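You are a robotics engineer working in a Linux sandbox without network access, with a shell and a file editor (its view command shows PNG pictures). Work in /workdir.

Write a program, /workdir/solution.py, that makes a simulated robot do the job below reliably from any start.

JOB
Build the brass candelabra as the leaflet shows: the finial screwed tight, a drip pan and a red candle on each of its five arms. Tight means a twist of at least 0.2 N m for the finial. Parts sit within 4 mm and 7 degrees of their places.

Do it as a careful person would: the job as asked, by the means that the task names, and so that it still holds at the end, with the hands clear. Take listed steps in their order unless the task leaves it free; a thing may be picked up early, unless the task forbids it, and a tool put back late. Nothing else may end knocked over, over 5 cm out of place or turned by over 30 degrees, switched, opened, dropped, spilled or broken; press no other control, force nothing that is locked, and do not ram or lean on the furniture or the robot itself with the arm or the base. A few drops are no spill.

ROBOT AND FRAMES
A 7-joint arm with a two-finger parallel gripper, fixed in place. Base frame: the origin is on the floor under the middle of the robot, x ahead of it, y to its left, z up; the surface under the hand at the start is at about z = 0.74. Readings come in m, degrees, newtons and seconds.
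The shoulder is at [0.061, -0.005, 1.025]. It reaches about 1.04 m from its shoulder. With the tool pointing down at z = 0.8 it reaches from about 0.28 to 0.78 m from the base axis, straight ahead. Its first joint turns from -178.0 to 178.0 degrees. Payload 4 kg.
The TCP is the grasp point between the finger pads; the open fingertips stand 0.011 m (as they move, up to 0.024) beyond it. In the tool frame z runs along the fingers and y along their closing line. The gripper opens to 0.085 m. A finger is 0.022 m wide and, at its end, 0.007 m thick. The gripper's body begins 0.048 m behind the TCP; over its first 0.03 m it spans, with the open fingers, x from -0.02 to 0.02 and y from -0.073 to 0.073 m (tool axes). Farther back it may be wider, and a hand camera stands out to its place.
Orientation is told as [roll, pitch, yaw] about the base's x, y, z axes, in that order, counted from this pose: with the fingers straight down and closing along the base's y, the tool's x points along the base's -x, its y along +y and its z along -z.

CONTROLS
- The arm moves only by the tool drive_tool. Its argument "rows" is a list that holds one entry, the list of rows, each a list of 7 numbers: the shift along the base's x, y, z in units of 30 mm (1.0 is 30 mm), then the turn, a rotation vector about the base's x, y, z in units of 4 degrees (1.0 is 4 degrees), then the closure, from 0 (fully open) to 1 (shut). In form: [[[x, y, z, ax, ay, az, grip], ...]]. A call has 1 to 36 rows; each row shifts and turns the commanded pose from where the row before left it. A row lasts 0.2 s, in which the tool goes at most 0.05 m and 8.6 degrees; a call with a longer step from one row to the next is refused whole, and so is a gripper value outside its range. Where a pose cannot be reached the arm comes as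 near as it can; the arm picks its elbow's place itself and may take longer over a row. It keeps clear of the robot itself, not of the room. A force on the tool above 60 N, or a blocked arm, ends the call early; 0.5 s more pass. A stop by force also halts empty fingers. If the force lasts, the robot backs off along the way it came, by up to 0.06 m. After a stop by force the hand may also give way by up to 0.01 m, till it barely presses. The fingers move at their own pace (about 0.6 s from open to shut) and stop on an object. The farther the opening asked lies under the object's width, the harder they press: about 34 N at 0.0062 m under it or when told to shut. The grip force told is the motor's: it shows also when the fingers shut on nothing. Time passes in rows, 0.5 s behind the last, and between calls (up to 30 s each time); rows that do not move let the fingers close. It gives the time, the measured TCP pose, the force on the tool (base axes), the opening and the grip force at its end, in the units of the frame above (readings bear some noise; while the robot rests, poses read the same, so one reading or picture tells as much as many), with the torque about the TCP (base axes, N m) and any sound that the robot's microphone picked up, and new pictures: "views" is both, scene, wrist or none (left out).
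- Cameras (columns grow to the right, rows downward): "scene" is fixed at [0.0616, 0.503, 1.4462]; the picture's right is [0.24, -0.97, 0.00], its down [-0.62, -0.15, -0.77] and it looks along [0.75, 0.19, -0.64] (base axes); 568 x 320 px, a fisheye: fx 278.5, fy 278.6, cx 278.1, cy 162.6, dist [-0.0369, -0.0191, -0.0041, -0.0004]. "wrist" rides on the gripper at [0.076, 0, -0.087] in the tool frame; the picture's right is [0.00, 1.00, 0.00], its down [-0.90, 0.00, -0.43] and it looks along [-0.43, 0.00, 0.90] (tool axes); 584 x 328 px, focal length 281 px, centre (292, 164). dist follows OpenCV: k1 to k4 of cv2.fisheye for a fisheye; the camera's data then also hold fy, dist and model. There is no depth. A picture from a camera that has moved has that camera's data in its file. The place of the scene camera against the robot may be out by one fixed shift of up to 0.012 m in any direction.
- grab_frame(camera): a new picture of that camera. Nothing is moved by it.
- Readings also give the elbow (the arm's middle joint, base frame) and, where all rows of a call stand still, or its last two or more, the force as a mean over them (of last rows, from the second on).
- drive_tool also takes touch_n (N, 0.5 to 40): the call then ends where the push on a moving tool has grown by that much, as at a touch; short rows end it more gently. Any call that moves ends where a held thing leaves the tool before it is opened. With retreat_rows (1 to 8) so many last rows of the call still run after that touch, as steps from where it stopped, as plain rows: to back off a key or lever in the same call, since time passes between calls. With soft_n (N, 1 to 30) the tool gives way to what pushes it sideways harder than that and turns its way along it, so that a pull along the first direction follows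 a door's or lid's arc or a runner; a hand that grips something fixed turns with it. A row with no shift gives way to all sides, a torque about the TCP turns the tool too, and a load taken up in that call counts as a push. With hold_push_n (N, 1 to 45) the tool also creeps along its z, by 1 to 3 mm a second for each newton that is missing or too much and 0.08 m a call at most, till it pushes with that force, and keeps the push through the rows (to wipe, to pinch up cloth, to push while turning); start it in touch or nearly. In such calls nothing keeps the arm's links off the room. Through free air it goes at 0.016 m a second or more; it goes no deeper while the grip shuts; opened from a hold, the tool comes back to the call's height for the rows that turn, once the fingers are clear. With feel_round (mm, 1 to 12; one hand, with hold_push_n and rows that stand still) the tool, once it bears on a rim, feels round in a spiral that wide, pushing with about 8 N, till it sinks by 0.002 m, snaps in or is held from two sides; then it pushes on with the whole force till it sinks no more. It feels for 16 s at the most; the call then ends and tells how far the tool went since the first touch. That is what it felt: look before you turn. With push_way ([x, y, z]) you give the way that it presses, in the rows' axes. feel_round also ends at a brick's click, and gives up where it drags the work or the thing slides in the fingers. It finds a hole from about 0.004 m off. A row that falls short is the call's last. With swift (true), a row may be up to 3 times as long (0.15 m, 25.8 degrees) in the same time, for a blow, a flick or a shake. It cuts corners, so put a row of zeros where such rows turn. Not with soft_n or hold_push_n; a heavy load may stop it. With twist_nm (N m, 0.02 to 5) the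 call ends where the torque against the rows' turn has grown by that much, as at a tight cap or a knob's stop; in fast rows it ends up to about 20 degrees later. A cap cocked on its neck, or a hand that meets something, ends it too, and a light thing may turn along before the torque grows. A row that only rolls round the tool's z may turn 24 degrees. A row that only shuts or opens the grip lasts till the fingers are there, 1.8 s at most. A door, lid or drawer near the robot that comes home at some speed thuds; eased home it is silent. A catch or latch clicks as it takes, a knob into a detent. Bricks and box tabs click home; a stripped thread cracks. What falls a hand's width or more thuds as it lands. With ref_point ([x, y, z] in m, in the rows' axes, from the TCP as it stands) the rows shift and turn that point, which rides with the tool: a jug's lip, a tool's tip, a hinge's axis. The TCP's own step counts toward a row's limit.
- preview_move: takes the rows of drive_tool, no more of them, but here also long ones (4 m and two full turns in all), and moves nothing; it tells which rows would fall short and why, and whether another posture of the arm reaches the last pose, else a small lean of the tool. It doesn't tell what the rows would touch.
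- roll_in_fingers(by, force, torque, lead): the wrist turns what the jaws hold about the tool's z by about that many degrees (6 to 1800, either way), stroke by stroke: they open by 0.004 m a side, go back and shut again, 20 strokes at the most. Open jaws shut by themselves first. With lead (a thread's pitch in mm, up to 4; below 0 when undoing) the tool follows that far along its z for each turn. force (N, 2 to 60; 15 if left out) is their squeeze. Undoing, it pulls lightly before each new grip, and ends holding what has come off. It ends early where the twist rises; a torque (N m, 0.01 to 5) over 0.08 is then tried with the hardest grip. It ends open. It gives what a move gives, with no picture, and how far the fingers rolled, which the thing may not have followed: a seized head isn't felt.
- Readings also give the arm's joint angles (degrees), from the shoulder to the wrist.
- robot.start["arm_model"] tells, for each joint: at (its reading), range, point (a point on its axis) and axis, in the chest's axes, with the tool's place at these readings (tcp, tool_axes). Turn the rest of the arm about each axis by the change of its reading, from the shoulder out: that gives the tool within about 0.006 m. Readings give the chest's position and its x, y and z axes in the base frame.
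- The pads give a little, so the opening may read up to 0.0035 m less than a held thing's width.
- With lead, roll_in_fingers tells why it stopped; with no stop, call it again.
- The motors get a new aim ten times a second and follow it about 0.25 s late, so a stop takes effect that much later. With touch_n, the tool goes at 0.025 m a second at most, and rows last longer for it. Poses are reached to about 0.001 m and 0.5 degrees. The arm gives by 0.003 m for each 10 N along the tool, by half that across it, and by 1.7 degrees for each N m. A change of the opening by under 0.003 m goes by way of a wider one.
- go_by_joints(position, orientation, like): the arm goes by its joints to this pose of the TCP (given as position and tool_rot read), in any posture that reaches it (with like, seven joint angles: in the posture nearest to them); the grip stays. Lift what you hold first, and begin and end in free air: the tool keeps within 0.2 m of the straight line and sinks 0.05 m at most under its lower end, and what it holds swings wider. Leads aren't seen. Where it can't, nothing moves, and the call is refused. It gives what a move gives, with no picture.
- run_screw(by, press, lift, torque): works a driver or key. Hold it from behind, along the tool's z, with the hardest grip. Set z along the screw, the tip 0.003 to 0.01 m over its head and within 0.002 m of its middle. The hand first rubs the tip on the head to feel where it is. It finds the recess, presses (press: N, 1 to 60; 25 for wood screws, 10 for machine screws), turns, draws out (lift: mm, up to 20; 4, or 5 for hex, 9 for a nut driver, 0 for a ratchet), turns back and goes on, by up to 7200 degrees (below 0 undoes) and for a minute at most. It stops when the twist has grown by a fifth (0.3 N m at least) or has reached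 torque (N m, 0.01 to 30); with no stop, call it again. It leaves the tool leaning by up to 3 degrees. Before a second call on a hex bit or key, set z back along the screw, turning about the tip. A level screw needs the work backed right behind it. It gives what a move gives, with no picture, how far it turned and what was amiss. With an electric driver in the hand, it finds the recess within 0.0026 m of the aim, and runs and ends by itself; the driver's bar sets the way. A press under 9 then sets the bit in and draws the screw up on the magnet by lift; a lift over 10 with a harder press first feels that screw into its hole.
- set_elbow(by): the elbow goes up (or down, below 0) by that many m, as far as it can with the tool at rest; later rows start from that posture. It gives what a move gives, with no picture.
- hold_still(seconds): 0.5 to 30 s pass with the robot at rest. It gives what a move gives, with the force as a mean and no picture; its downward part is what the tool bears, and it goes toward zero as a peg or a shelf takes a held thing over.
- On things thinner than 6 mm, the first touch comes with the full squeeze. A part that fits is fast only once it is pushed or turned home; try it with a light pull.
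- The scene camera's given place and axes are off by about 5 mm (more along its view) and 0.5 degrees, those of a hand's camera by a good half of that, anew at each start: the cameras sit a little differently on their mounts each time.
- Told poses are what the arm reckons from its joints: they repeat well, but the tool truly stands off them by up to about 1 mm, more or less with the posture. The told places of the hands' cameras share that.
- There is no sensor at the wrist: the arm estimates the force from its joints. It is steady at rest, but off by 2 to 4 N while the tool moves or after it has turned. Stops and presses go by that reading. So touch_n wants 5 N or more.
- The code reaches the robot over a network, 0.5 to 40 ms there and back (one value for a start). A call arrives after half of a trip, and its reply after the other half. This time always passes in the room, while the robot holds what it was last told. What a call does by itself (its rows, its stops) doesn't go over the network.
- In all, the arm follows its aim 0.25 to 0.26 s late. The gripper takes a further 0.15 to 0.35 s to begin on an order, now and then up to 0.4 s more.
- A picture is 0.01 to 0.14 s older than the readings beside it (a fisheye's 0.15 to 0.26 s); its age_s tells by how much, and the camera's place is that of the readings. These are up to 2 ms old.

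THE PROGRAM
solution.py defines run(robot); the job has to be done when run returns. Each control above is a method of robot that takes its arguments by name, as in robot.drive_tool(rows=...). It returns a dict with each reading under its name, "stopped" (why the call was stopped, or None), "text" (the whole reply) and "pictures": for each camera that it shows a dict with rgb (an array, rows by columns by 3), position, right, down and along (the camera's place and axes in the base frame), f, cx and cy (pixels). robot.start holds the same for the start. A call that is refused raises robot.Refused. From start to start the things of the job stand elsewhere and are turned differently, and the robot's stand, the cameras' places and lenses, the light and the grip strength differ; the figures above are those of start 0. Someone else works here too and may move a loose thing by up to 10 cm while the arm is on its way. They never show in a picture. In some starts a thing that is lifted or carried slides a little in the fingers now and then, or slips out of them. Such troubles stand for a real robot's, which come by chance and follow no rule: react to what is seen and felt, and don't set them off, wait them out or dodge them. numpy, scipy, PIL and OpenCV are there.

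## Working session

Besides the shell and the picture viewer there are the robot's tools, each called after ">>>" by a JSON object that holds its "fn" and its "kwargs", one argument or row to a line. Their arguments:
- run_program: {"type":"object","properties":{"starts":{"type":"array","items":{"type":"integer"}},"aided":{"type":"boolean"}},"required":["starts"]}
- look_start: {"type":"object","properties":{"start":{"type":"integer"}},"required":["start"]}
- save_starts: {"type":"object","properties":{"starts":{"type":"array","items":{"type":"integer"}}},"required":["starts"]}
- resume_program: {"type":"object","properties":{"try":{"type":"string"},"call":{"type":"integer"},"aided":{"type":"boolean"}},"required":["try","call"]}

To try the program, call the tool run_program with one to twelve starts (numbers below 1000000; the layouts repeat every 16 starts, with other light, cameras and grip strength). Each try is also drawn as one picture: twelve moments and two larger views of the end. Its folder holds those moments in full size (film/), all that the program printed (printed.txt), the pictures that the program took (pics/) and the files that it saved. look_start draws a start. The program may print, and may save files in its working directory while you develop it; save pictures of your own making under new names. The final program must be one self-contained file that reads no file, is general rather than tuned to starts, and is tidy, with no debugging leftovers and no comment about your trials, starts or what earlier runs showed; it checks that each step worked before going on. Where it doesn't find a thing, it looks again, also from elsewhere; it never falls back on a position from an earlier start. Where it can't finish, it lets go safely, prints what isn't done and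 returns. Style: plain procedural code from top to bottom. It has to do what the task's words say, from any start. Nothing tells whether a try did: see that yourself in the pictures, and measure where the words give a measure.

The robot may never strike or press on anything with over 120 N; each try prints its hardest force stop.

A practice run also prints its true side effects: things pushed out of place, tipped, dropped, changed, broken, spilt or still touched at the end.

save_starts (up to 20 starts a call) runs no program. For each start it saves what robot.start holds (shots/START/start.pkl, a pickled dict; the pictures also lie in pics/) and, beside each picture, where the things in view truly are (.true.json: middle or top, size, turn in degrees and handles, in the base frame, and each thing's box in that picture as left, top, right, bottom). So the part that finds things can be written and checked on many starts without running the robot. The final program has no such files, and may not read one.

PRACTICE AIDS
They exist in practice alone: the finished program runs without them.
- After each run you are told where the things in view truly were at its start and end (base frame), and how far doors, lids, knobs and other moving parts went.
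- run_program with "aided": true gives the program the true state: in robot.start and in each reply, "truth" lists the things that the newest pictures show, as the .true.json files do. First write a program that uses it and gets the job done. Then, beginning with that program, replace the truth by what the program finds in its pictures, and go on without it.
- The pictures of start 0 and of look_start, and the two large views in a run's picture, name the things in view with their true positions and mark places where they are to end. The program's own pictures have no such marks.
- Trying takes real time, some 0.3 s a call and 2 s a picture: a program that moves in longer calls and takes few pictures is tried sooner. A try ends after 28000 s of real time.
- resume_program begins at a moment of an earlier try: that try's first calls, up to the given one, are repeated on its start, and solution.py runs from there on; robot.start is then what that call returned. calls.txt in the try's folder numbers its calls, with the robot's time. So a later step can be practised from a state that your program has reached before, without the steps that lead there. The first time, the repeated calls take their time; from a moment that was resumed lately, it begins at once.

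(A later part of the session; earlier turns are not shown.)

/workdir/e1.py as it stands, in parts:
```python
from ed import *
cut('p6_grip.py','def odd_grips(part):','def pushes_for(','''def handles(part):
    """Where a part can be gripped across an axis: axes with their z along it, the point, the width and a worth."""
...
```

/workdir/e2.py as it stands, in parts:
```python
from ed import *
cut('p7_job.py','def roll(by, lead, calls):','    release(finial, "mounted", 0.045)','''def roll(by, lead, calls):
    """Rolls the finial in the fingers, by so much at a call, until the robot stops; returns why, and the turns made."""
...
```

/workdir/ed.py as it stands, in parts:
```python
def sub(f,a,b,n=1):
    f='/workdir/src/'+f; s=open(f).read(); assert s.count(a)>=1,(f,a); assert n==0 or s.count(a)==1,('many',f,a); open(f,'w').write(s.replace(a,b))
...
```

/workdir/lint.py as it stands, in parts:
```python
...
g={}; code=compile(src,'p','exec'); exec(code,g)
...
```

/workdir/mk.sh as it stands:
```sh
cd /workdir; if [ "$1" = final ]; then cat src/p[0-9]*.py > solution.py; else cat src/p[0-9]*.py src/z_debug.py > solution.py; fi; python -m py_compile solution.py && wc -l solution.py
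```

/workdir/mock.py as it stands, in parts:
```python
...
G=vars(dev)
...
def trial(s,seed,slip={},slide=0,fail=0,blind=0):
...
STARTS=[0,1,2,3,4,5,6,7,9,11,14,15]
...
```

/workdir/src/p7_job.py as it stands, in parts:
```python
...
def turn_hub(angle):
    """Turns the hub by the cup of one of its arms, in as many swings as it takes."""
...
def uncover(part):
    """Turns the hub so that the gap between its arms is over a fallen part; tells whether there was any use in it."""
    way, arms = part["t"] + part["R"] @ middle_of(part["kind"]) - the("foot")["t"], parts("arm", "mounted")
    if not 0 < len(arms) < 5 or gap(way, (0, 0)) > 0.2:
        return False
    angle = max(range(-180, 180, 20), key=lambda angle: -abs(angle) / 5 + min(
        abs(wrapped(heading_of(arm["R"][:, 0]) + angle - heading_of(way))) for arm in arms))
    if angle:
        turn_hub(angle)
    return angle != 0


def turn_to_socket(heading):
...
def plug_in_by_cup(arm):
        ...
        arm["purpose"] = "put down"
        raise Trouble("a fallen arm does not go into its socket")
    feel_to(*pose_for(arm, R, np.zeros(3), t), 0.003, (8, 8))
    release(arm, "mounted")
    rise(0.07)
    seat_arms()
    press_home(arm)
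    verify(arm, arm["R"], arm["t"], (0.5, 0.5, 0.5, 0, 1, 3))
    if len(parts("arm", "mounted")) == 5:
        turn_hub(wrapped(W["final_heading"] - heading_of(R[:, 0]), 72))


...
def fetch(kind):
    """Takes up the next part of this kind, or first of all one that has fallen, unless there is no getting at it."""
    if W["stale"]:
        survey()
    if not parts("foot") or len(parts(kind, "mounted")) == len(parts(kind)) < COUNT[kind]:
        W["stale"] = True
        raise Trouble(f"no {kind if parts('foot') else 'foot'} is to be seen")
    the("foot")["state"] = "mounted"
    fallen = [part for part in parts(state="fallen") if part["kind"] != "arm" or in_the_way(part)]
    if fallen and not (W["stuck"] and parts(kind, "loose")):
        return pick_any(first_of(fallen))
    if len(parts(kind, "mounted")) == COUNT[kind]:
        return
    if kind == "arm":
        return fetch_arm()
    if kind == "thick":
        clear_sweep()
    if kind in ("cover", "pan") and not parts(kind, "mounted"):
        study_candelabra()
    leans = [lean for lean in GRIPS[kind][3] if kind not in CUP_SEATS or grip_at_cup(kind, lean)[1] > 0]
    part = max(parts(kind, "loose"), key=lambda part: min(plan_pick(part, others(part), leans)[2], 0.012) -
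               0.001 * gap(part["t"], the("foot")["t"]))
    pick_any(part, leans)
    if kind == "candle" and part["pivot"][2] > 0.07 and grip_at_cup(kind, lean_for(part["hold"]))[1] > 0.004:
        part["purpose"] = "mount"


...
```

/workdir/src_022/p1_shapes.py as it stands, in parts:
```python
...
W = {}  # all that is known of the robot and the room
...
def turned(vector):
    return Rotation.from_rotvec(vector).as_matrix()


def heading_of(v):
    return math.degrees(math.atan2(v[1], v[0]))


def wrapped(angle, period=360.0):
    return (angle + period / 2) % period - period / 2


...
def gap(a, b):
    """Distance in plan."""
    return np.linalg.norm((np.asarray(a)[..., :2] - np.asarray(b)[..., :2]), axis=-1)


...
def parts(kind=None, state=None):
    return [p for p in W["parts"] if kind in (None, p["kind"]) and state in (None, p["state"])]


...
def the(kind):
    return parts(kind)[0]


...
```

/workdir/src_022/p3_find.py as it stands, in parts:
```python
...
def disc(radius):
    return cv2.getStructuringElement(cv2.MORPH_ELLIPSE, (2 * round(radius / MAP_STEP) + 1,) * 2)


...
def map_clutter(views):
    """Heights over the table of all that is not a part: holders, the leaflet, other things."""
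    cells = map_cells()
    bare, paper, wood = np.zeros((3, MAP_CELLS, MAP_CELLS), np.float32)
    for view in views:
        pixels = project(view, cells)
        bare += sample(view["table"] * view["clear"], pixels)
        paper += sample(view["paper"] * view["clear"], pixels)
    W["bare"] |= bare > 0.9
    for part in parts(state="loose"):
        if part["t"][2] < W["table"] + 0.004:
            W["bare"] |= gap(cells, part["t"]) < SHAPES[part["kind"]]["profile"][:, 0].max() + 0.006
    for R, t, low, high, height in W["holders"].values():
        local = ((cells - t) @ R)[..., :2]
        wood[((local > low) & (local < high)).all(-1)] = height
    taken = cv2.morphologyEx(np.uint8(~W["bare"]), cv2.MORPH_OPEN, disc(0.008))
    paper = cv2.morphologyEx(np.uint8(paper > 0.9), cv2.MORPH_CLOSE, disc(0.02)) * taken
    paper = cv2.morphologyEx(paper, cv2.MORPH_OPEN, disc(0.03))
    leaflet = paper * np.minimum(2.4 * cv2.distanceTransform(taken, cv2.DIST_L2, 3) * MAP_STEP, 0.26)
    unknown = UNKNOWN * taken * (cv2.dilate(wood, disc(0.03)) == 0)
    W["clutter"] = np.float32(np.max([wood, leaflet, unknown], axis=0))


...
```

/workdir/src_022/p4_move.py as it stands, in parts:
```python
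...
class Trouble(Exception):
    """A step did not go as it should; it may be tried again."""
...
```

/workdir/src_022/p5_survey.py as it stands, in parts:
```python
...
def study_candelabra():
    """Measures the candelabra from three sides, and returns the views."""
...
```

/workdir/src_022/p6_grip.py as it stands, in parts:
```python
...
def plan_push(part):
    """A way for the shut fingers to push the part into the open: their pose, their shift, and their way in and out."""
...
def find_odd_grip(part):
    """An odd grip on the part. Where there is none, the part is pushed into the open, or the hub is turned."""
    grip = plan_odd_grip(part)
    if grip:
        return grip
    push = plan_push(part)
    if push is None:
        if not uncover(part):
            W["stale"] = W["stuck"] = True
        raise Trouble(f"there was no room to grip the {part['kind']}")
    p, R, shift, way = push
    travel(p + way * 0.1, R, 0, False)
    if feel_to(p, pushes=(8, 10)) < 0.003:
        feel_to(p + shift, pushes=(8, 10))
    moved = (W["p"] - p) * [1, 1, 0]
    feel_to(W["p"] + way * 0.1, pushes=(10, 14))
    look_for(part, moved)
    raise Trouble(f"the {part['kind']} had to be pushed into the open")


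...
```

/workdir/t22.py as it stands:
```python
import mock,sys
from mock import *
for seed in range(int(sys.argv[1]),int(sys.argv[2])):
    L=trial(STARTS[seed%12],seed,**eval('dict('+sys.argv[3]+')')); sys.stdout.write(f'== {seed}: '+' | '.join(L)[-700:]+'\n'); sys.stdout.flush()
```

View /workdir/v/t.png

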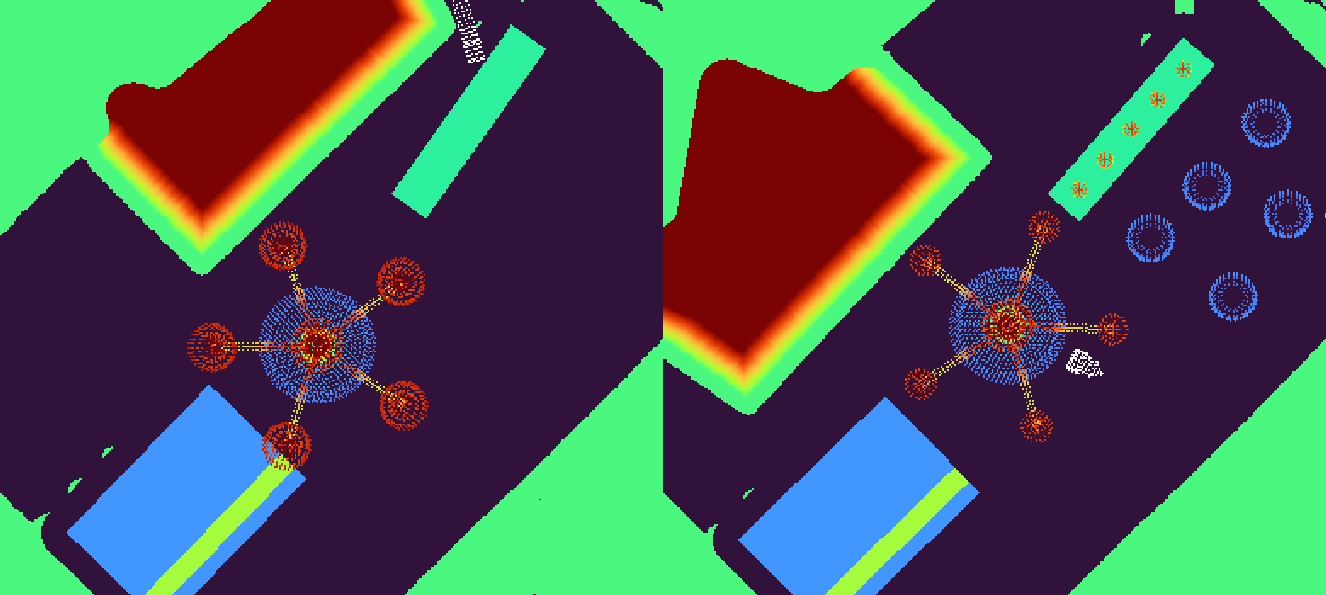

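```bash
cd /workdir && python - <<'E'
from ed import *
sub('p7_job.py','''    if not 0 < len(arms) < 5 or gap(way, (0, 0)) > 0.2:
        return False
    angle = max(range(-180, 180, 20), key''','''    if not arms or parts("finial", "mounted") or gap(way, (0, 0)) > 0.2:
        return False
    angle = max(range(-180, 180, 12), key''')
sub('p7_job.py','''    if len(parts("arm", "mounted")) == 5:
        turn_hub(wrapped(W["final_heading"] - heading_of(R[:, 0]), 72))
''','')
sub('p7_job.py','''    if kind in ("cover", "pan") and not parts(kind, "mounted"):
        study_candelabra()
''','''    if kind in ("cover", "pan") and not parts(kind, "mounted"):
        study_candelabra()
    if kind in ("cover", "slim", "finial"):
        amiss = wrapped(W["final_heading"] - heading_of(the_first_arm["R"][:, 0]), 72)
        if abs(amiss) > 8:
            turn_hub(amiss)
'''.replace('the_first_arm','the("arm")'))
E
python lint.py | tail -1; cat > /tmp/c.py <<'E'
import sys; sys.path.insert(0,'/workdir')
import mock
from mock import *
L=trial(STARTS[0],12,slip=dict(arm=.15,pan=.1,candle=.1),slide=.1); W=G['W']
p=G['parts'](state='fallen')[0]; C=W['clutter'].copy(); out=sys.stdout.write
for name,c in (('as is',C),('erode5',cv2.erode(C,G['disc'](0.005))),('erode10',cv2.erode(C,G['disc'](0.01))),('noleaf',np.where(abs(C-0.039)<1e-4,C,0)),('none',0*C)):
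    W['clutter']=np.float32(c); g=G['plan_odd_grip'](p)
    out(f"{name} {len(G['odd_grips'](p))} {g and (g['p'],G['facing'](g['R']),G['angle_between'](g['R'][:,2],-G['UP']),g['pivot'],g['worth'])} {G['plan_push'](p) is not None}\n")
out(f"{p['t']} {p['R'][:,2]}\n")
E
(python /tmp/c.py > /tmp/a.txt 2>&1 & timeout 560 python t22.py 15 16 "slip=dict(arm=.15,finial=.3,cover=.3),slide=.1" > /tmp/b.txt; wait); cat /tmp/a.txt /tmp/b.txt
```

```text
long [] 2220
as is 0 None False
erode5 0 None False
erode10 5 (array([0.66, 0.39, 0.77]), 15.547121936895678, 11.000000000589536, array([0.  , 0.  , 0.02]), np.float64(1.479999999999999)) True
noleaf 35 (array([0.71, 0.41, 0.77]), 15.547121936895678, 17.000000000374836, array([0.  , 0.  , 0.08]), np.float64(4.919999999999999)) True
none 118 (array([0.71, 0.41, 0.77]), 15.547121936895678, 17.000000000374836, array([0.  , 0.  , 0.08]), np.float64(4.919999999999999)) True
[0.64 0.39 0.75] [ 0.96  0.27 -0.02]
```

```bash
cd /workdir && python - <<'E'
from ed import *
sub('p3_find.py','''    paper = cv2.morphologyEx(np.uint8(paper > 0.9), cv2.MORPH_CLOSE''','''    if W["stuck"]:  # the map's edges are generous; give up that margin when a part is out of reach within it
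        taken = cv2.erode(taken, disc(0.01))
    paper = cv2.morphologyEx(np.uint8(paper > 0.9), cv2.MORPH_CLOSE''')
E
cat > /tmp/c.py <<'E'
import sys; sys.path.insert(0,'/workdir')
import mock,time,signal,traceback
from mock import *
out=sys.stdout.write
for n in ('plan_odd_grip','plan_push','uncover','turn_hub'):
    def w(f,n):
        def g(*a):
            t=time.time(); r=f(*a); out(f"{n} {a[0]['kind'] if isinstance(a[0],dict) else a[0]} {time.time()-t:.0f}s {r is not None and r is not False}\n"); sys.stdout.flush(); return r
        return g
    G[n]=w(G[n],n)
L=trial(STARTS[3],15,slip=dict(arm=.15,finial=.3,cover=.3),slide=.1); out(' | '.join(L)[-400:])
E
timeout 400 python /tmp/c.py | tail -22
```

```text
plan_odd_grip arm 3s True
plan_odd_grip arm 2s True
plan_odd_grip arm 2s True
turn_hub 44.1044609045432 0s False
turn_hub 33.8955390954568 0s False
plan_odd_grip finial 1s False
plan_push finial 45s False
turn_hub 12 0s False
uncover finial 0s True
plan_odd_grip finial 1s True
turn_hub -11.999999999999972 0s False
plan_odd_grip finial 4s False
plan_push finial 137s False
turn_hub -36 0s False
uncover finial 0s True
turn_hub 35.99999999999997 0s False
plan_odd_grip finial 4s False
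plan_push finial 141s False
turn_hub -36 0s False
uncover finial 0s True
turn_hub -36.0 0s False
plan_odd_grip finial 3s False
```

```bash
cd /workdir && python - <<'E'
from ed import *
sub('p6_grip.py','''    push = plan_push(part)
    if push is None:
        if not uncover(part):
            W["stale"] = W["stuck"] = True
''','''    if uncover(part):
        raise Trouble(f"the arms had to be turned away from over the {part['kind']}")
    push = plan_push(part)
    if push is None:
        W["stale"] = W["stuck"] = True
''')
sub('p6_grip.py','the part is pushed into the open, or the hub is turned.','the hub is turned or the part is pushed into the open.')
sub('p7_job.py','''    if angle:
        turn_hub(angle)
    return angle != 0''','''    if angle:
        turn_hub(angle)
        if len(arms) == 5:
            W["final_heading"] = heading_of(arms[0]["R"][:, 0])
    return angle != 0''')
E
python lint.py | tail -1; timeout 400 python /tmp/c.py | tail -22
```

```text
long [] 2225
plan_odd_grip arm 3s True
plan_odd_grip arm 3s True
plan_odd_grip arm 3s True
turn_hub 44.1044609045432 0s False
turn_hub 33.8955390954568 0s False
plan_odd_grip finial 1s False
turn_hub 12 0s False
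uncover finial 0s True
plan_odd_grip finial 1s True
plan_odd_grip finial 3s False
turn_hub 24 0s False
uncover finial 0s True
plan_odd_grip finial 5s True
plan_odd_grip finial 1s True
plan_odd_grip finial 1s True
plan_odd_grip finial 1s True
plan_odd_grip finial 0s True
plan_odd_grip finial 0s False
uncover finial 0s False
plan_push finial 11s True
plan_odd_grip finial 1s True
finial slipped out of the fingers. | pick_oddly | drop finial tilt 100 at [-0.09  0.59  0.76] | >> Setback: the finial slipped out of the fingers. | pushed finial [ 0.07 -0.04  0.  ] | >> Setback: the finial had to be pushed into the open. | pick_oddly | put finial tilt 7 at [-0.03  0.63  0.74] lean 65 flip True | slide pan 1 | >> The candelabra is built. | sim 874 cpu 67 unreach 0 [] awkward 0 []
```

```bash
cd /workdir && sh mk.sh final; cp solution.py final_022.py; rm -rf src_022; cp -r src src_022; grep -c "open(\|pickle\|truth" solution.py; df -h . | tail -1
```

```text
2224 solution.py
0
/dev/vda        252G  7.3G   74G   9% /
```

>>> {"fn": "run_program", "kwargs": {
  "starts": [32,33,34,35,36,37,38,39,40,41,42,43]
}}

```text
start 32: the program ran to its end; ended at 1236 s after 624 calls; force stops 0; side effects: none; picture: runs/022_start32/film.png
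truly, at the start (base frame, m): candelabra foot middle [0.303, 0.576, 0.837], turned -55.0 degrees; thick baluster middle [0.188, 0.428, 0.767], turned -45.0 degrees; five socket hub middle [0.134, 0.475, 0.751], turned -66.0 degrees; hub cover middle [0.232, 0.335, 0.745], turned -24.0 degrees; slim baluster middle [0.275, 0.446, 0.762], turned -39.0 degrees; candelabra arm middle [0.054, 0.802, 0.791], turned 46.0 degrees; drip pan middle [0.401, 0.487, 0.745], turned -68.0 degrees; dinner candle middle [0.489, 0.453, 0.803], turned -36.0 degrees; candelabra arm middle [0.088, 0.769, 0.791], turned 46.0 degrees; drip pan middle [0.455, 0.367, 0.745], turned -60.0 degrees; dinner candle middle [0.528, 0.426, 0.803], turned -36.0 degrees; candelabra arm middle [0.122, 0.737, 0.791], turned 46.0 degrees; drip pan middle [0.539, 0.275, 0.745], turned -63.0 degrees; dinner candle middle [0.566, 0.398, 0.803], turned -36.0 degrees; candelabra arm middle [0.155, 0.704, 0.791], turned 46.0 degrees; drip pan middle [0.31, 0.288, 0.745], turned -46.0 degrees
truly, at the end (base frame, m): candelabra foot middle [0.303, 0.576, 0.837], turned -55.0 degrees; five socket hub middle [0.303, 0.576, 0.842], turned -61.0 degrees; hub cover middle [0.303, 0.576, 0.87], turned -124.0 degrees; slim baluster middle [0.303, 0.576, 0.898], turned -67.0 degrees; candelabra arm middle [0.25, 0.519, 0.847], turned -133.0 degrees; drip pan middle [0.317, 0.699, 0.864], turned 59.0 degrees; dinner candle middle [0.317, 0.698, 0.92], turned 47.0 degrees; candelabra arm middle [0.379, 0.591, 0.847], turned 11.0 degrees; drip pan middle [0.424, 0.6, 0.864], turned -84.0 degrees; dinner candle middle [0.424, 0.6, 0.92], turned 31.0 degrees; candelabra arm middle [0.312, 0.653, 0.847], turned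 83.0 degrees; drip pan middle [0.364, 0.468, 0.864], turned -56.0 degrees; dinner candle middle [0.191, 0.628, 0.92], turned 54.0 degrees; candelabra arm middle [0.341, 0.508, 0.847], turned -60.0 degrees; drip pan middle [0.191, 0.627, 0.864], turned -98.0 degrees; dinner candle middle [0.364, 0.469, 0.92], turned 28.0 degrees
Setback: the cover slipped out of the fingers.
Setback: the pan slipped out of the fingers.
The candelabra is built.

start 33: the program ran to its end; ended at 1599 s after 768 calls; force stops 0; side effects: none; picture: runs/022_start33/film.png
truly, at the start (base frame, m): candelabra foot middle [0.325, 0.555, 0.837], turned -36.0 degrees; thick baluster middle [0.205, 0.505, 0.767], turned -56.0 degrees; five socket hub middle [0.141, 0.447, 0.751], turned -17.0 degrees; hub cover middle [0.221, 0.359, 0.745], turned -77.0 degrees; slim baluster middle [0.283, 0.435, 0.762], turned -72.0 degrees; candelabra arm middle [0.063, 0.811, 0.791], turned 47.0 degrees; drip pan middle [0.351, 0.395, 0.745], turned -30.0 degrees; dinner candle middle [0.493, 0.451, 0.803], turned -42.0 degrees; candelabra arm middle [0.097, 0.779, 0.791], turned 47.0 degrees; drip pan middle [0.485, 0.34, 0.745], turned -34.0 degrees; dinner candle middle [0.528, 0.42, 0.803], turned -42.0 degrees; candelabra arm middle [0.132, 0.747, 0.791], turned 47.0 degrees; drip pan middle [0.561, 0.245, 0.745], turned -51.0 degrees; dinner candle middle [0.563, 0.389, 0.803], turned -42.0 degrees; candelabra arm middle [0.167, 0.716, 0.791], turned 47.0 degrees; drip pan middle [0.316, 0.304, 0.745], turned -65.0 degrees
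truly, at the end (base frame, m): candelabra foot middle [0.325, 0.555, 0.837], turned -36.0 degrees; five socket hub middle [0.325, 0.554, 0.842], turned -42.0 degrees; hub cover middle [0.325, 0.555, 0.87], turned -29.0 degrees; slim baluster middle [0.325, 0.555, 0.898], turned 60.0 degrees; candelabra arm middle [0.247, 0.562, 0.847], turned 174.0 degrees; drip pan middle [0.431, 0.616, 0.864], turned -85.0 degrees; dinner candle middle [0.431, 0.617, 0.92], turned 20.0 degrees; candelabra arm middle [0.383, 0.502, 0.847], turned -41.0 degrees; drip pan middle [0.417, 0.472, 0.864], turned -44.0 degrees; dinner candle middle [0.299, 0.675, 0.92], turned 47.0 degrees; candelabra arm middle [0.392, 0.593, 0.847], turned 30.0 degrees; drip pan middle [0.275, 0.441, 0.864], turned -30.0 degrees; dinner candle middle [0.417, 0.473, 0.92], turned 33.0 degrees; candelabra arm middle [0.293, 0.483, 0.847], turned -114.0 degrees; drip pan middle [0.298, 0.674, 0.864], turned -124.0 degrees; dinner candle middle [0.202, 0.566, 0.92], turned 50.0 degrees
Setback: the finial slipped out of the fingers.
Setback: the way down was blocked.
Setback: there was no room to grip the cover.
The candelabra is built.

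start 34: the program ran to its end; ended at 1467 s after 704 calls; force stops 0; side effects: none; picture: runs/022_start34/film.png
truly, at the start (base frame, m): candelabra foot middle [0.343, 0.552, 0.837], turned -40.0 degrees; thick baluster middle [0.189, 0.527, 0.767], turned -12.0 degrees; five socket hub middle [0.112, 0.46, 0.751], turned -45.0 degrees; hub cover middle [0.252, 0.369, 0.745], turned -30.0 degrees; slim baluster middle [0.247, 0.461, 0.762], turned -75.0 degrees; candelabra arm middle [0.048, 0.808, 0.791], turned 45.0 degrees; drip pan middle [0.419, 0.383, 0.745], turned -37.0 degrees; dinner candle middle [0.487, 0.461, 0.803], turned -45.0 degrees; candelabra arm middle [0.081, 0.775, 0.791], turned 45.0 degrees; drip pan middle [0.497, 0.343, 0.745], turned -53.0 degrees; dinner candle middle [0.52, 0.428, 0.803], turned -45.0 degrees; candelabra arm middle [0.114, 0.742, 0.791], turned 45.0 degrees; drip pan middle [0.563, 0.266, 0.745], turned -21.0 degrees; dinner candle middle [0.554, 0.395, 0.803], turned -45.0 degrees; candelabra arm middle [0.148, 0.708, 0.791], turned 45.0 degrees; drip pan middle [0.341, 0.234, 0.745], turned -73.0 degrees
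truly, at the end (base frame, m): candelabra foot middle [0.343, 0.552, 0.837], turned -40.0 degrees; thick baluster middle [0.343, 0.552, 0.803], turned -91.0 degrees; five socket hub middle [0.342, 0.553, 0.842], turned -43.0 degrees; hub cover middle [0.342, 0.553, 0.87], turned -83.0 degrees; slim baluster middle [0.342, 0.553, 0.898], turned -6.0 degrees; candelabra arm middle [0.31, 0.483, 0.847], turned -115.0 degrees; drip pan middle [0.45, 0.613, 0.864], turned -56.0 degrees; dinner candle middle [0.433, 0.47, 0.92], turned -159.0 degrees; candelabra arm middle [0.399, 0.5, 0.847], turned -43.0 degrees; drip pan middle [0.319, 0.674, 0.864], turned -51.0 degrees; dinner candle middle [0.45, 0.614, 0.92], turned 49.0 degrees; candelabra arm middle [0.41, 0.591, 0.847], turned 29.0 degrees; drip pan middle [0.22, 0.567, 0.864], turned 6.0 degrees; dinner candle middle [0.318, 0.674, 0.92], turned 43.0 degrees; candelabra arm middle [0.327, 0.629, 0.847], turned 101.0 degrees; drip pan middle [0.433, 0.469, 0.864], turned 110.0 degrees
Setback: the arm slipped out of the fingers.
Setback: the cover slipped out of the fingers.
The candelabra is built.

start 35: the program ran to its end; ended at 988 s after 492 calls; force stops 0; side effects: none; picture: runs/022_start35/film.png
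truly, at the start (base frame, m): candelabra foot middle [0.327, 0.544, 0.837], turned -53.0 degrees; thick baluster middle [0.193, 0.575, 0.767], turned -47.0 degrees; five socket hub middle [0.127, 0.451, 0.751], turned -84.0 degrees; hub cover middle [0.227, 0.392, 0.745], turned -63.0 degrees; slim baluster middle [0.35, 0.365, 0.762], turned -27.0 degrees; candelabra arm middle [0.043, 0.793, 0.791], turned 44.0 degrees; drip pan middle [0.429, 0.376, 0.745], turned -48.0 degrees; dinner candle middle [0.487, 0.46, 0.803], turned -41.0 degrees; candelabra arm middle [0.076, 0.759, 0.791], turned 44.0 degrees; drip pan middle [0.49, 0.31, 0.745], turned -45.0 degrees; dinner candle middle [0.522, 0.429, 0.803], turned -41.0 degrees; candelabra arm middle [0.109, 0.726, 0.791], turned 44.0 degrees; drip pan middle [0.564, 0.24, 0.745], turned -32.0 degrees; dinner candle middle [0.558, 0.399, 0.803], turned -41.0 degrees; candelabra arm middle [0.142, 0.692, 0.791], turned 44.0 degrees; drip pan middle [0.36, 0.279, 0.745], turned -60.0 degrees
truly, at the end (base frame, m): candelabra foot middle [0.327, 0.544, 0.837], turned -53.0 degrees; thick baluster middle [0.327, 0.543, 0.803], turned -122.0 degrees; five socket hub middle [0.327, 0.544, 0.842], turned -87.0 degrees; hub cover middle [0.327, 0.543, 0.87], turned 41.0 degrees; slim baluster middle [0.327, 0.543, 0.898], turned -86.0 degrees; candelabra arm middle [0.255, 0.516, 0.847], turned -159.0 degrees; drip pan middle [0.394, 0.648, 0.864], turned -81.0 degrees; dinner candle middle [0.394, 0.648, 0.92], turned -115.0 degrees; candelabra arm middle [0.402, 0.524, 0.847], turned -15.0 degrees; drip pan middle [0.446, 0.513, 0.864], turned -56.0 degrees; dinner candle middle [0.249, 0.64, 0.92], turned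 50.0 degrees; candelabra arm middle [0.369, 0.61, 0.847], turned 57.0 degrees; drip pan middle [0.334, 0.421, 0.864], turned -21.0 degrees; dinner candle middle [0.446, 0.513, 0.92], turned 24.0 degrees; candelabra arm middle [0.331, 0.467, 0.847], turned -87.0 degrees; drip pan middle [0.25, 0.64, 0.864], turned -78.0 degrees
The candelabra is built.

start 36: the program ran to its end; ended at 1029 s after 492 calls; force stops 0; side effects: none; picture: runs/022_start36/film.png
truly, at the start (base frame, m): candelabra foot middle [0.321, 0.572, 0.837], turned -57.0 degrees; thick baluster middle [0.207, 0.508, 0.767], turned -47.0 degrees; five socket hub middle [0.152, 0.459, 0.751], turned -53.0 degrees; hub cover middle [0.225, 0.347, 0.745], turned -12.0 degrees; slim baluster middle [0.296, 0.372, 0.762], turned -40.0 degrees; candelabra arm middle [0.076, 0.812, 0.791], turned 50.0 degrees; drip pan middle [0.371, 0.412, 0.745], turned -47.0 degrees; dinner candle middle [0.497, 0.447, 0.803], turned -48.0 degrees; candelabra arm middle [0.112, 0.782, 0.791], turned 50.0 degrees; drip pan middle [0.481, 0.324, 0.745], turned -23.0 degrees; dinner candle middle [0.528, 0.411, 0.803], turned -48.0 degrees; candelabra arm middle [0.148, 0.751, 0.791], turned 50.0 degrees; drip pan middle [0.555, 0.219, 0.745], turned -38.0 degrees; dinner candle middle [0.559, 0.376, 0.803], turned -48.0 degrees; candelabra arm middle [0.183, 0.721, 0.791], turned 50.0 degrees; drip pan middle [0.352, 0.256, 0.745], turned -66.0 degrees
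truly, at the end (base frame, m): candelabra foot middle [0.321, 0.572, 0.837], turned -57.0 degrees; thick baluster middle [0.322, 0.572, 0.803], turned -4.0 degrees; five socket hub middle [0.321, 0.572, 0.842], turned -108.0 degrees; hub cover middle [0.322, 0.572, 0.87], turned -137.0 degrees; slim baluster middle [0.321, 0.572, 0.898], turned -113.0 degrees; candelabra arm middle [0.243, 0.571, 0.847], turned -180.0 degrees; drip pan middle [0.42, 0.645, 0.864], turned -109.0 degrees; dinner candle middle [0.42, 0.645, 0.92], turned 37.0 degrees; candelabra arm middle [0.384, 0.526, 0.847], turned -36.0 degrees; drip pan middle [0.282, 0.689, 0.864], turned -48.0 degrees; dinner candle middle [0.282, 0.688, 0.92], turned 53.0 degrees; candelabra arm middle [0.383, 0.618, 0.847], turned 36.0 degrees; drip pan middle [0.283, 0.454, 0.864], turned -36.0 degrees; dinner candle middle [0.421, 0.5, 0.92], turned 28.0 degrees; candelabra arm middle [0.297, 0.498, 0.847], turned -108.0 degrees; drip pan middle [0.42, 0.5, 0.864], turned 88.0 degrees
The candelabra is built.

start 37: the program ran to its end; ended at 1613 s after 755 calls; force stops 0; side effects: none; picture: runs/022_start37/film.png
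truly, at the start (base frame, m): candelabra foot middle [0.323, 0.571, 0.837], turned -44.0 degrees; thick baluster middle [0.178, 0.535, 0.767], turned -52.0 degrees; five socket hub middle [0.122, 0.452, 0.751], turned -41.0 degrees; hub cover middle [0.219, 0.42, 0.745], turned -81.0 degrees; slim baluster middle [0.303, 0.443, 0.762], turned -63.0 degrees; candelabra arm middle [0.059, 0.815, 0.791], turned 45.0 degrees; drip pan middle [0.391, 0.457, 0.745], turned -66.0 degrees; dinner candle middle [0.521, 0.482, 0.803], turned -45.0 degrees; candelabra arm middle [0.092, 0.782, 0.791], turned 45.0 degrees; drip pan middle [0.441, 0.385, 0.745], turned -62.0 degrees; dinner candle middle [0.554, 0.449, 0.803], turned -45.0 degrees; candelabra arm middle [0.125, 0.748, 0.791], turned 45.0 degrees; drip pan middle [0.539, 0.193, 0.745], turned -12.0 degrees; dinner candle middle [0.587, 0.416, 0.803], turned -45.0 degrees; candelabra arm middle [0.158, 0.715, 0.791], turned 45.0 degrees; drip pan middle [0.331, 0.28, 0.745], turned -83.0 degrees
truly, at the end (base frame, m): candelabra foot middle [0.323, 0.571, 0.837], turned -44.0 degrees; thick baluster middle [0.323, 0.571, 0.803], turned -139.0 degrees; five socket hub middle [0.323, 0.572, 0.842], turned -59.0 degrees; hub cover middle [0.323, 0.572, 0.87], turned -36.0 degrees; slim baluster middle [0.323, 0.571, 0.898], turned -94.0 degrees; candelabra arm middle [0.252, 0.602, 0.847], turned 157.0 degrees; drip pan middle [0.21, 0.62, 0.864], turned -124.0 degrees; dinner candle middle [0.334, 0.694, 0.92], turned 47.0 degrees; candelabra arm middle [0.363, 0.505, 0.847], turned -59.0 degrees; drip pan middle [0.334, 0.694, 0.864], turned -122.0 degrees; dinner candle middle [0.443, 0.599, 0.92], turned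 31.0 degrees; candelabra arm middle [0.399, 0.589, 0.847], turned 13.0 degrees; drip pan middle [0.242, 0.478, 0.864], turned -170.0 degrees; dinner candle middle [0.211, 0.62, 0.92], turned 54.0 degrees; candelabra arm middle [0.272, 0.513, 0.847], turned -131.0 degrees; drip pan middle [0.443, 0.599, 0.864], turned -159.0 degrees
Setback: an arm sits askew in the fingers.
Setback: a cup is not to be seen.
The candelabra is built.

start 38: the program ran to its end; ended at 1166 s after 582 calls; force stops 0; side effects: none; picture: runs/022_start38/film.png
truly, at the start (base frame, m): candelabra foot middle [0.317, 0.559, 0.837], turned -39.0 degrees; thick baluster middle [0.164, 0.435, 0.767], turned -18.0 degrees; five socket hub middle [0.101, 0.51, 0.751], turned -40.0 degrees; hub cover middle [0.288, 0.327, 0.745], turned -40.0 degrees; slim baluster middle [0.279, 0.412, 0.762], turned -47.0 degrees; candelabra arm middle [0.093, 0.795, 0.791], turned 52.0 degrees; drip pan middle [0.428, 0.414, 0.745], turned -32.0 degrees; dinner candle middle [0.452, 0.508, 0.803], turned -44.0 degrees; candelabra arm middle [0.13, 0.766, 0.791], turned 52.0 degrees; drip pan middle [0.49, 0.31, 0.745], turned -32.0 degrees; dinner candle middle [0.486, 0.475, 0.803], turned -44.0 degrees; candelabra arm middle [0.167, 0.737, 0.791], turned 52.0 degrees; drip pan middle [0.559, 0.242, 0.745], turned -48.0 degrees; dinner candle middle [0.52, 0.442, 0.803], turned -44.0 degrees; candelabra arm middle [0.204, 0.708, 0.791], turned 52.0 degrees; drip pan middle [0.333, 0.234, 0.745], turned -18.0 degrees
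truly, at the end (base frame, m): candelabra foot middle [0.289, 0.511, 0.837], turned -29.0 degrees; thick baluster middle [0.289, 0.511, 0.803], turned -110.0 degrees; five socket hub middle [0.289, 0.51, 0.842], turned -48.0 degrees; hub cover middle [0.289, 0.511, 0.87], turned -138.0 degrees; slim baluster middle [0.289, 0.511, 0.898], turned 87.0 degrees; candelabra arm middle [0.213, 0.526, 0.847], turned 168.0 degrees; drip pan middle [0.277, 0.632, 0.864], turned 141.0 degrees; dinner candle middle [0.276, 0.633, 0.92], turned -95.0 degrees; candelabra arm middle [0.341, 0.452, 0.847], turned -48.0 degrees; drip pan middle [0.168, 0.536, 0.864], turned 0.0 degrees; dinner candle middle [0.401, 0.561, 0.92], turned 27.0 degrees; candelabra arm middle [0.36, 0.542, 0.847], turned 24.0 degrees; drip pan middle [0.226, 0.403, 0.864], turned -16.0 degrees; dinner candle middle [0.168, 0.537, 0.92], turned 51.0 degrees; candelabra arm middle [0.25, 0.443, 0.847], turned -120.0 degrees; drip pan middle [0.401, 0.561, 0.864], turned 139.0 degrees
Setback: things are no longer as they were round the thick.
The candelabra is built.

start 39: the program ran to its end; ended at 1192 s after 571 calls; force stops 0; side effects: none; picture: runs/022_start39/film.png
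truly, at the start (base frame, m): candelabra foot middle [0.304, 0.53, 0.837], turned -45.0 degrees; thick baluster middle [0.169, 0.568, 0.767], turned -43.0 degrees; five socket hub middle [0.121, 0.491, 0.751], turned -39.0 degrees; hub cover middle [0.18, 0.394, 0.745], turned -48.0 degrees; slim baluster middle [0.296, 0.345, 0.762], turned -55.0 degrees; candelabra arm middle [0.109, 0.815, 0.791], turned 48.0 degrees; drip pan middle [0.379, 0.42, 0.745], turned -70.0 degrees; dinner candle middle [0.508, 0.49, 0.803], turned -44.0 degrees; candelabra arm middle [0.144, 0.783, 0.791], turned 48.0 degrees; drip pan middle [0.476, 0.336, 0.745], turned -22.0 degrees; dinner candle middle [0.542, 0.457, 0.803], turned -44.0 degrees; candelabra arm middle [0.178, 0.752, 0.791], turned 48.0 degrees; drip pan middle [0.573, 0.252, 0.745], turned -9.0 degrees; dinner candle middle [0.576, 0.424, 0.803], turned -44.0 degrees; candelabra arm middle [0.213, 0.72, 0.791], turned 48.0 degrees; drip pan middle [0.321, 0.269, 0.745], turned -15.0 degrees
truly, at the end (base frame, m): candelabra foot middle [0.273, 0.459, 0.837], turned -43.0 degrees; thick baluster middle [0.272, 0.458, 0.803], turned -6.0 degrees; five socket hub middle [0.273, 0.459, 0.842], turned -25.0 degrees; hub cover middle [0.273, 0.458, 0.87], turned -20.0 degrees; slim baluster middle [0.273, 0.459, 0.898], turned 88.0 degrees; candelabra arm middle [0.197, 0.444, 0.847], turned -169.0 degrees; drip pan middle [0.152, 0.434, 0.864], turned -42.0 degrees; dinner candle middle [0.357, 0.55, 0.92], turned 39.0 degrees; candelabra arm middle [0.344, 0.426, 0.847], turned -25.0 degrees; drip pan middle [0.212, 0.566, 0.864], turned -97.0 degrees; dinner candle middle [0.213, 0.566, 0.92], turned 47.0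 degrees; candelabra arm middle [0.326, 0.516, 0.847], turned 47.0 degrees; drip pan middle [0.259, 0.337, 0.864], turned 165.0 degrees; dinner candle middle [0.385, 0.407, 0.92], turned 27.0 degrees; candelabra arm middle [0.264, 0.382, 0.847], turned -97.0 degrees; drip pan middle [0.357, 0.55, 0.864], turned -89.0 degrees
The candelabra is built.

start 40: the program ran to its end; ended at 1016 s after 496 calls; force stops 0; side effects: none; picture: runs/022_start40/film.png
truly, at the start (base frame, m): candelabra foot middle [0.326, 0.534, 0.837], turned -43.0 degrees; thick baluster middle [0.116, 0.539, 0.767], turned -63.0 degrees; five socket hub middle [0.207, 0.48, 0.751], turned -45.0 degrees; hub cover middle [0.154, 0.405, 0.745], turned -25.0 degrees; slim baluster middle [0.23, 0.377, 0.762], turned -37.0 degrees; candelabra arm middle [0.105, 0.798, 0.791], turned 43.0 degrees; drip pan middle [0.366, 0.374, 0.745], turned -53.0 degrees; dinner candle middle [0.534, 0.463, 0.803], turned -51.0 degrees; candelabra arm middle [0.137, 0.764, 0.791], turned 43.0 degrees; drip pan middle [0.472, 0.333, 0.745], turned -53.0 degrees; dinner candle middle [0.564, 0.426, 0.803], turned -51.0 degrees; candelabra arm middle [0.169, 0.729, 0.791], turned 43.0 degrees; drip pan middle [0.601, 0.247, 0.745], turned -69.0 degrees; dinner candle middle [0.593, 0.39, 0.803], turned -51.0 degrees; candelabra arm middle [0.201, 0.695, 0.791], turned 43.0 degrees; drip pan middle [0.333, 0.266, 0.745], turned -47.0 degrees
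truly, at the end (base frame, m): candelabra foot middle [0.326, 0.534, 0.837], turned -43.0 degrees; thick baluster middle [0.325, 0.534, 0.803], turned -156.0 degrees; five socket hub middle [0.326, 0.534, 0.842], turned -36.0 degrees; hub cover middle [0.326, 0.534, 0.87], turned -159.0 degrees; slim baluster middle [0.326, 0.534, 0.898], turned 31.0 degrees; candelabra arm middle [0.248, 0.534, 0.847], turned 180.0 degrees; drip pan middle [0.425, 0.606, 0.864], turned -85.0 degrees; dinner candle middle [0.426, 0.606, 0.92], turned 33.0 degrees; candelabra arm middle [0.388, 0.488, 0.847], turned -36.0 degrees; drip pan middle [0.288, 0.65, 0.864], turned -112.0 degrees; dinner candle middle [0.288, 0.651, 0.92], turned 49.0 degrees; candelabra arm middle [0.389, 0.579, 0.847], turned 36.0 degrees; drip pan middle [0.287, 0.416, 0.864], turned 39.0 degrees; dinner candle middle [0.425, 0.461, 0.92], turned 24.0 degrees; candelabra arm middle [0.301, 0.46, 0.847], turned -108.0 degrees; drip pan middle [0.425, 0.461, 0.864], turned -124.0 degrees
The candelabra is built.

start 41: the program ran to its end; ended at 1859 s after 886 calls; force stops 0; side effects: none; picture: runs/022_start41/film.png
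truly, at the start (base frame, m): candelabra foot middle [0.286, 0.506, 0.837], turned -45.0 degrees; thick baluster middle [0.115, 0.521, 0.767], turned -18.0 degrees; five socket hub middle [0.155, 0.429, 0.751], turned -36.0 degrees; hub cover middle [0.218, 0.38, 0.745], turned -51.0 degrees; slim baluster middle [0.293, 0.345, 0.762], turned -62.0 degrees; candelabra arm middle [0.109, 0.791, 0.791], turned 43.0 degrees; drip pan middle [0.39, 0.414, 0.745], turned -46.0 degrees; dinner candle middle [0.462, 0.512, 0.803], turned -41.0 degrees; candelabra arm middle [0.141, 0.757, 0.791], turned 43.0 degrees; drip pan middle [0.492, 0.32, 0.745], turned -31.0 degrees; dinner candle middle [0.498, 0.481, 0.803], turned -41.0 degrees; candelabra arm middle [0.173, 0.722, 0.791], turned 43.0 degrees; drip pan middle [0.591, 0.251, 0.745], turned -50.0 degrees; dinner candle middle [0.533, 0.45, 0.803], turned -41.0 degrees; candelabra arm middle [0.205, 0.688, 0.791], turned 43.0 degrees; drip pan middle [0.358, 0.266, 0.745], turned -34.0 degrees
truly, at the end (base frame, m): candelabra foot middle [0.285, 0.506, 0.837], turned -45.0 degrees; five socket hub middle [0.285, 0.505, 0.842], turned -124.0 degrees; hub cover middle [0.285, 0.506, 0.87], turned 177.0 degrees; slim baluster middle [0.285, 0.506, 0.898], turned 159.0 degrees; candelabra arm middle [0.21, 0.527, 0.847], turned 164.0 degrees; drip pan middle [0.167, 0.539, 0.864], turned -87.0 degrees; dinner candle middle [0.281, 0.629, 0.92], turned -112.0 degrees; candelabra arm middle [0.333, 0.444, 0.847], turned -52.0 degrees; drip pan middle [0.4, 0.547, 0.864], turned -51.0 degrees; dinner candle middle [0.401, 0.548, 0.92], turned 30.0 degrees; candelabra arm middle [0.358, 0.532, 0.847], turned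 20.0 degrees; drip pan middle [0.216, 0.403, 0.864], turned 119.0 degrees; dinner candle middle [0.167, 0.54, 0.92], turned 54.0 degrees; candelabra arm middle [0.241, 0.441, 0.847], turned -124.0 degrees; drip pan middle [0.281, 0.628, 0.864], turned -114.0 degrees; dinner candle middle [0.361, 0.409, 0.92], turned 32.0 degrees
Setback: the hub sticks on the rod.
Setback: the pan slipped out of the fingers.
Setback: the arm slipped out of the fingers.
Setback: the arm slipped out of the fingers.
Setback: the slim slipped out of the fingers.
The candelabra is built.

start 42: the program ran to its end; ended at 1156 s after 586 calls; force stops 0; side effects: none; picture: runs/022_start42/film.png
truly, at the start (base frame, m): candelabra foot middle [0.337, 0.564, 0.837], turned -41.0 degrees; thick baluster middle [0.239, 0.482, 0.767], turned -16.0 degrees; five socket hub middle [0.163, 0.444, 0.751], turned -49.0 degrees; hub cover middle [0.245, 0.335, 0.745], turned -62.0 degrees; slim baluster middle [0.286, 0.425, 0.762], turned -39.0 degrees; candelabra arm middle [0.056, 0.804, 0.791], turned 41.0 degrees; drip pan middle [0.386, 0.426, 0.745], turned -26.0 degrees; dinner candle middle [0.513, 0.427, 0.803], turned -50.0 degrees; candelabra arm middle [0.086, 0.768, 0.791], turned 41.0 degrees; drip pan middle [0.453, 0.358, 0.745], turned -43.0 degrees; dinner candle middle [0.543, 0.391, 0.803], turned -50.0 degrees; candelabra arm middle [0.117, 0.732, 0.791], turned 41.0 degrees; drip pan middle [0.566, 0.238, 0.745], turned -43.0 degrees; dinner candle middle [0.574, 0.355, 0.803], turned -50.0 degrees; candelabra arm middle [0.147, 0.696, 0.791], turned 41.0 degrees; drip pan middle [0.353, 0.3, 0.745], turned -16.0 degrees
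truly, at the end (base frame, m): candelabra foot middle [0.337, 0.564, 0.837], turned -41.0 degrees; five socket hub middle [0.337, 0.564, 0.842], turned -87.0 degrees; hub cover middle [0.337, 0.564, 0.87], turned 176.0 degrees; slim baluster middle [0.336, 0.564, 0.898], turned -5.0 degrees; candelabra arm middle [0.264, 0.536, 0.847], turned -159.0 degrees; drip pan middle [0.403, 0.668, 0.864], turned 34.0 degrees; dinner candle middle [0.403, 0.668, 0.92], turned 40.0 degrees; candelabra arm middle [0.412, 0.544, 0.847], turned -14.0 degrees; drip pan middle [0.258, 0.659, 0.864], turned -41.0 degrees; dinner candle middle [0.258, 0.659, 0.92], turned 46.0 degrees; candelabra arm middle [0.378, 0.629, 0.847], turned 57.0 degrees; drip pan middle [0.343, 0.441, 0.864], turned 60.0 degrees; dinner candle middle [0.456, 0.533, 0.92], turned 29.0 degrees; candelabra arm middle [0.341, 0.486, 0.847], turned -86.0 degrees; drip pan middle [0.455, 0.533, 0.864], turned -60.0 degrees; dinner candle middle [0.222, 0.52, 0.92], turned 51.0 degrees
Setback: things are no longer as they were round the finial.
Setback: the cover sticks on the rod.
The candelabra is built.

start 43: the program ran to its end; ended at 1647 s after 780 calls; force stops 0; side effects: none; picture: runs/022_start43/film.png
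truly, at the start (base frame, m): candelabra foot middle [0.342, 0.562, 0.837], turned -46.0 degrees; thick baluster middle [0.212, 0.594, 0.767], turned -56.0 degrees; five socket hub middle [0.187, 0.469, 0.751], turned -51.0 degrees; hub cover middle [0.244, 0.371, 0.745], turned -33.0 degrees; slim baluster middle [0.259, 0.447, 0.762], turned -35.0 degrees; candelabra arm middle [-0.001, 0.746, 0.791], turned 48.0 degrees; drip pan middle [0.366, 0.378, 0.745], turned -36.0 degrees; dinner candle middle [0.455, 0.504, 0.803], turned -39.0 degrees; candelabra arm middle [0.034, 0.714, 0.791], turned 48.0 degrees; drip pan middle [0.482, 0.327, 0.745], turned -55.0 degrees; dinner candle middle [0.491, 0.474, 0.803], turned -39.0 degrees; candelabra arm middle [0.068, 0.682, 0.791], turned 48.0 degrees; drip pan middle [0.636, 0.309, 0.745], turned -45.0 degrees; dinner candle middle [0.528, 0.445, 0.803], turned -39.0 degrees; candelabra arm middle [0.103, 0.651, 0.791], turned 48.0 degrees; drip pan middle [0.296, 0.304, 0.745], turned -48.0 degrees
truly, at the end (base frame, m): candelabra foot middle [0.314, 0.586, 0.837], turned -46.0 degrees; five socket hub middle [0.313, 0.587, 0.842], turned -19.0 degrees; hub cover middle [0.314, 0.586, 0.87], turned -108.0 degrees; slim baluster middle [0.314, 0.586, 0.898], turned 25.0 degrees; candelabra arm middle [0.313, 0.509, 0.847], turned -91.0 degrees; drip pan middle [0.387, 0.686, 0.864], turned -94.0 degrees; dinner candle middle [0.312, 0.464, 0.92], turned -55.0 degrees; candelabra arm middle [0.36, 0.649, 0.847], turned 53.0 degrees; drip pan middle [0.431, 0.549, 0.864], turned -77.0 degrees; dinner candle middle [0.242, 0.688, 0.92], turned -178.0 degrees; candelabra arm middle [0.269, 0.65, 0.847],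 turned 125.0 degrees; drip pan middle [0.312, 0.463, 0.864], turned -32.0 degrees; dinner candle middle [0.387, 0.686, 0.92], turned 61.0 degrees; candelabra arm middle [0.387, 0.562, 0.847], turned -18.0 degrees; drip pan middle [0.242, 0.687, 0.864], turned 59.0 degrees; dinner candle middle [0.43, 0.548, 0.92], turned 28.0 degrees
Setback: the hub slipped out of the fingers.
Setback: the arm slipped out of the fingers.
Setback: the pan slipped out of the fingers.
Setback: a candle does not go onto its cup.
The candelabra is built.
```

```bash
cd /workdir; cmp solution.py final_022.py && echo same; ls runs/022_start32 runs/022_start32/film; ls runs/022_start32/pics | tail -8; grep -n "roll_in" runs/022_start*/calls.txt | awk -F: '{print $1}' | uniq -c; grep "roll_in" runs/022_start33/calls.txt
```

```text
same
runs/022_start32:
calls.txt
film
film.png
pics
printed.txt
solution.py

runs/022_start32/film:
00_0s.png
01_55s.png
02_89s.png
03_132s.png
04_187s.png
05_270s.png
06_379s.png
07_527s.png
08_811s.png
09_950s.png
10_1109s.png
11_1236s.png
668_wrist.json
668_wrist.png
671_wrist.json
671_wrist.png
674_wrist.json
674_wrist.png
678_wrist.json
678_wrist.png
      4 runs/022_start32/calls.txt
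      4 runs/022_start33/calls.txt
      4 runs/022_start34/calls.txt
      4 runs/022_start35/calls.txt
      4 runs/022_start36/calls.txt
      4 runs/022_start37/calls.txt
      4 runs/022_start38/calls.txt
      4 runs/022_start39/calls.txt
      4 runs/022_start40/calls.txt
      4 runs/022_start41/calls.txt
      4 runs/022_start42/calls.txt
      4 runs/022_start43/calls.txt
535 1149.8 s roll_in_fingers
536 1218.3 s roll_in_fingers
537 1277.6 s roll_in_fingers
538 1295.0 s roll_in_fingers
```

```bash
cd /workdir && cmp solution.py final_022.py && ls runs | tail -20 && ls runs/022_start32 runs/022_start32/film && ls runs/022_start32/pics | tail -8
```

```text
020_start7
020_start8
021_start1
021_start14
021_start2
021_start3
021_start4
021_start8
022_start32
022_start33
022_start34
022_start35
022_start36
022_start37
022_start38
022_start39
022_start40
022_start41
022_start42
022_start43
runs/022_start32:
calls.txt
film
film.png
pics
printed.txt
solution.py

runs/022_start32/film:
00_0s.png
01_55s.png
02_89s.png
03_132s.png
04_187s.png
05_270s.png
06_379s.png
07_527s.png
08_811s.png
09_950s.png
10_1109s.png
11_1236s.png
668_wrist.json
668_wrist.png
671_wrist.json
671_wrist.png
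674_wrist.json
674_wrist.png
678_wrist.json
678_wrist.png
```

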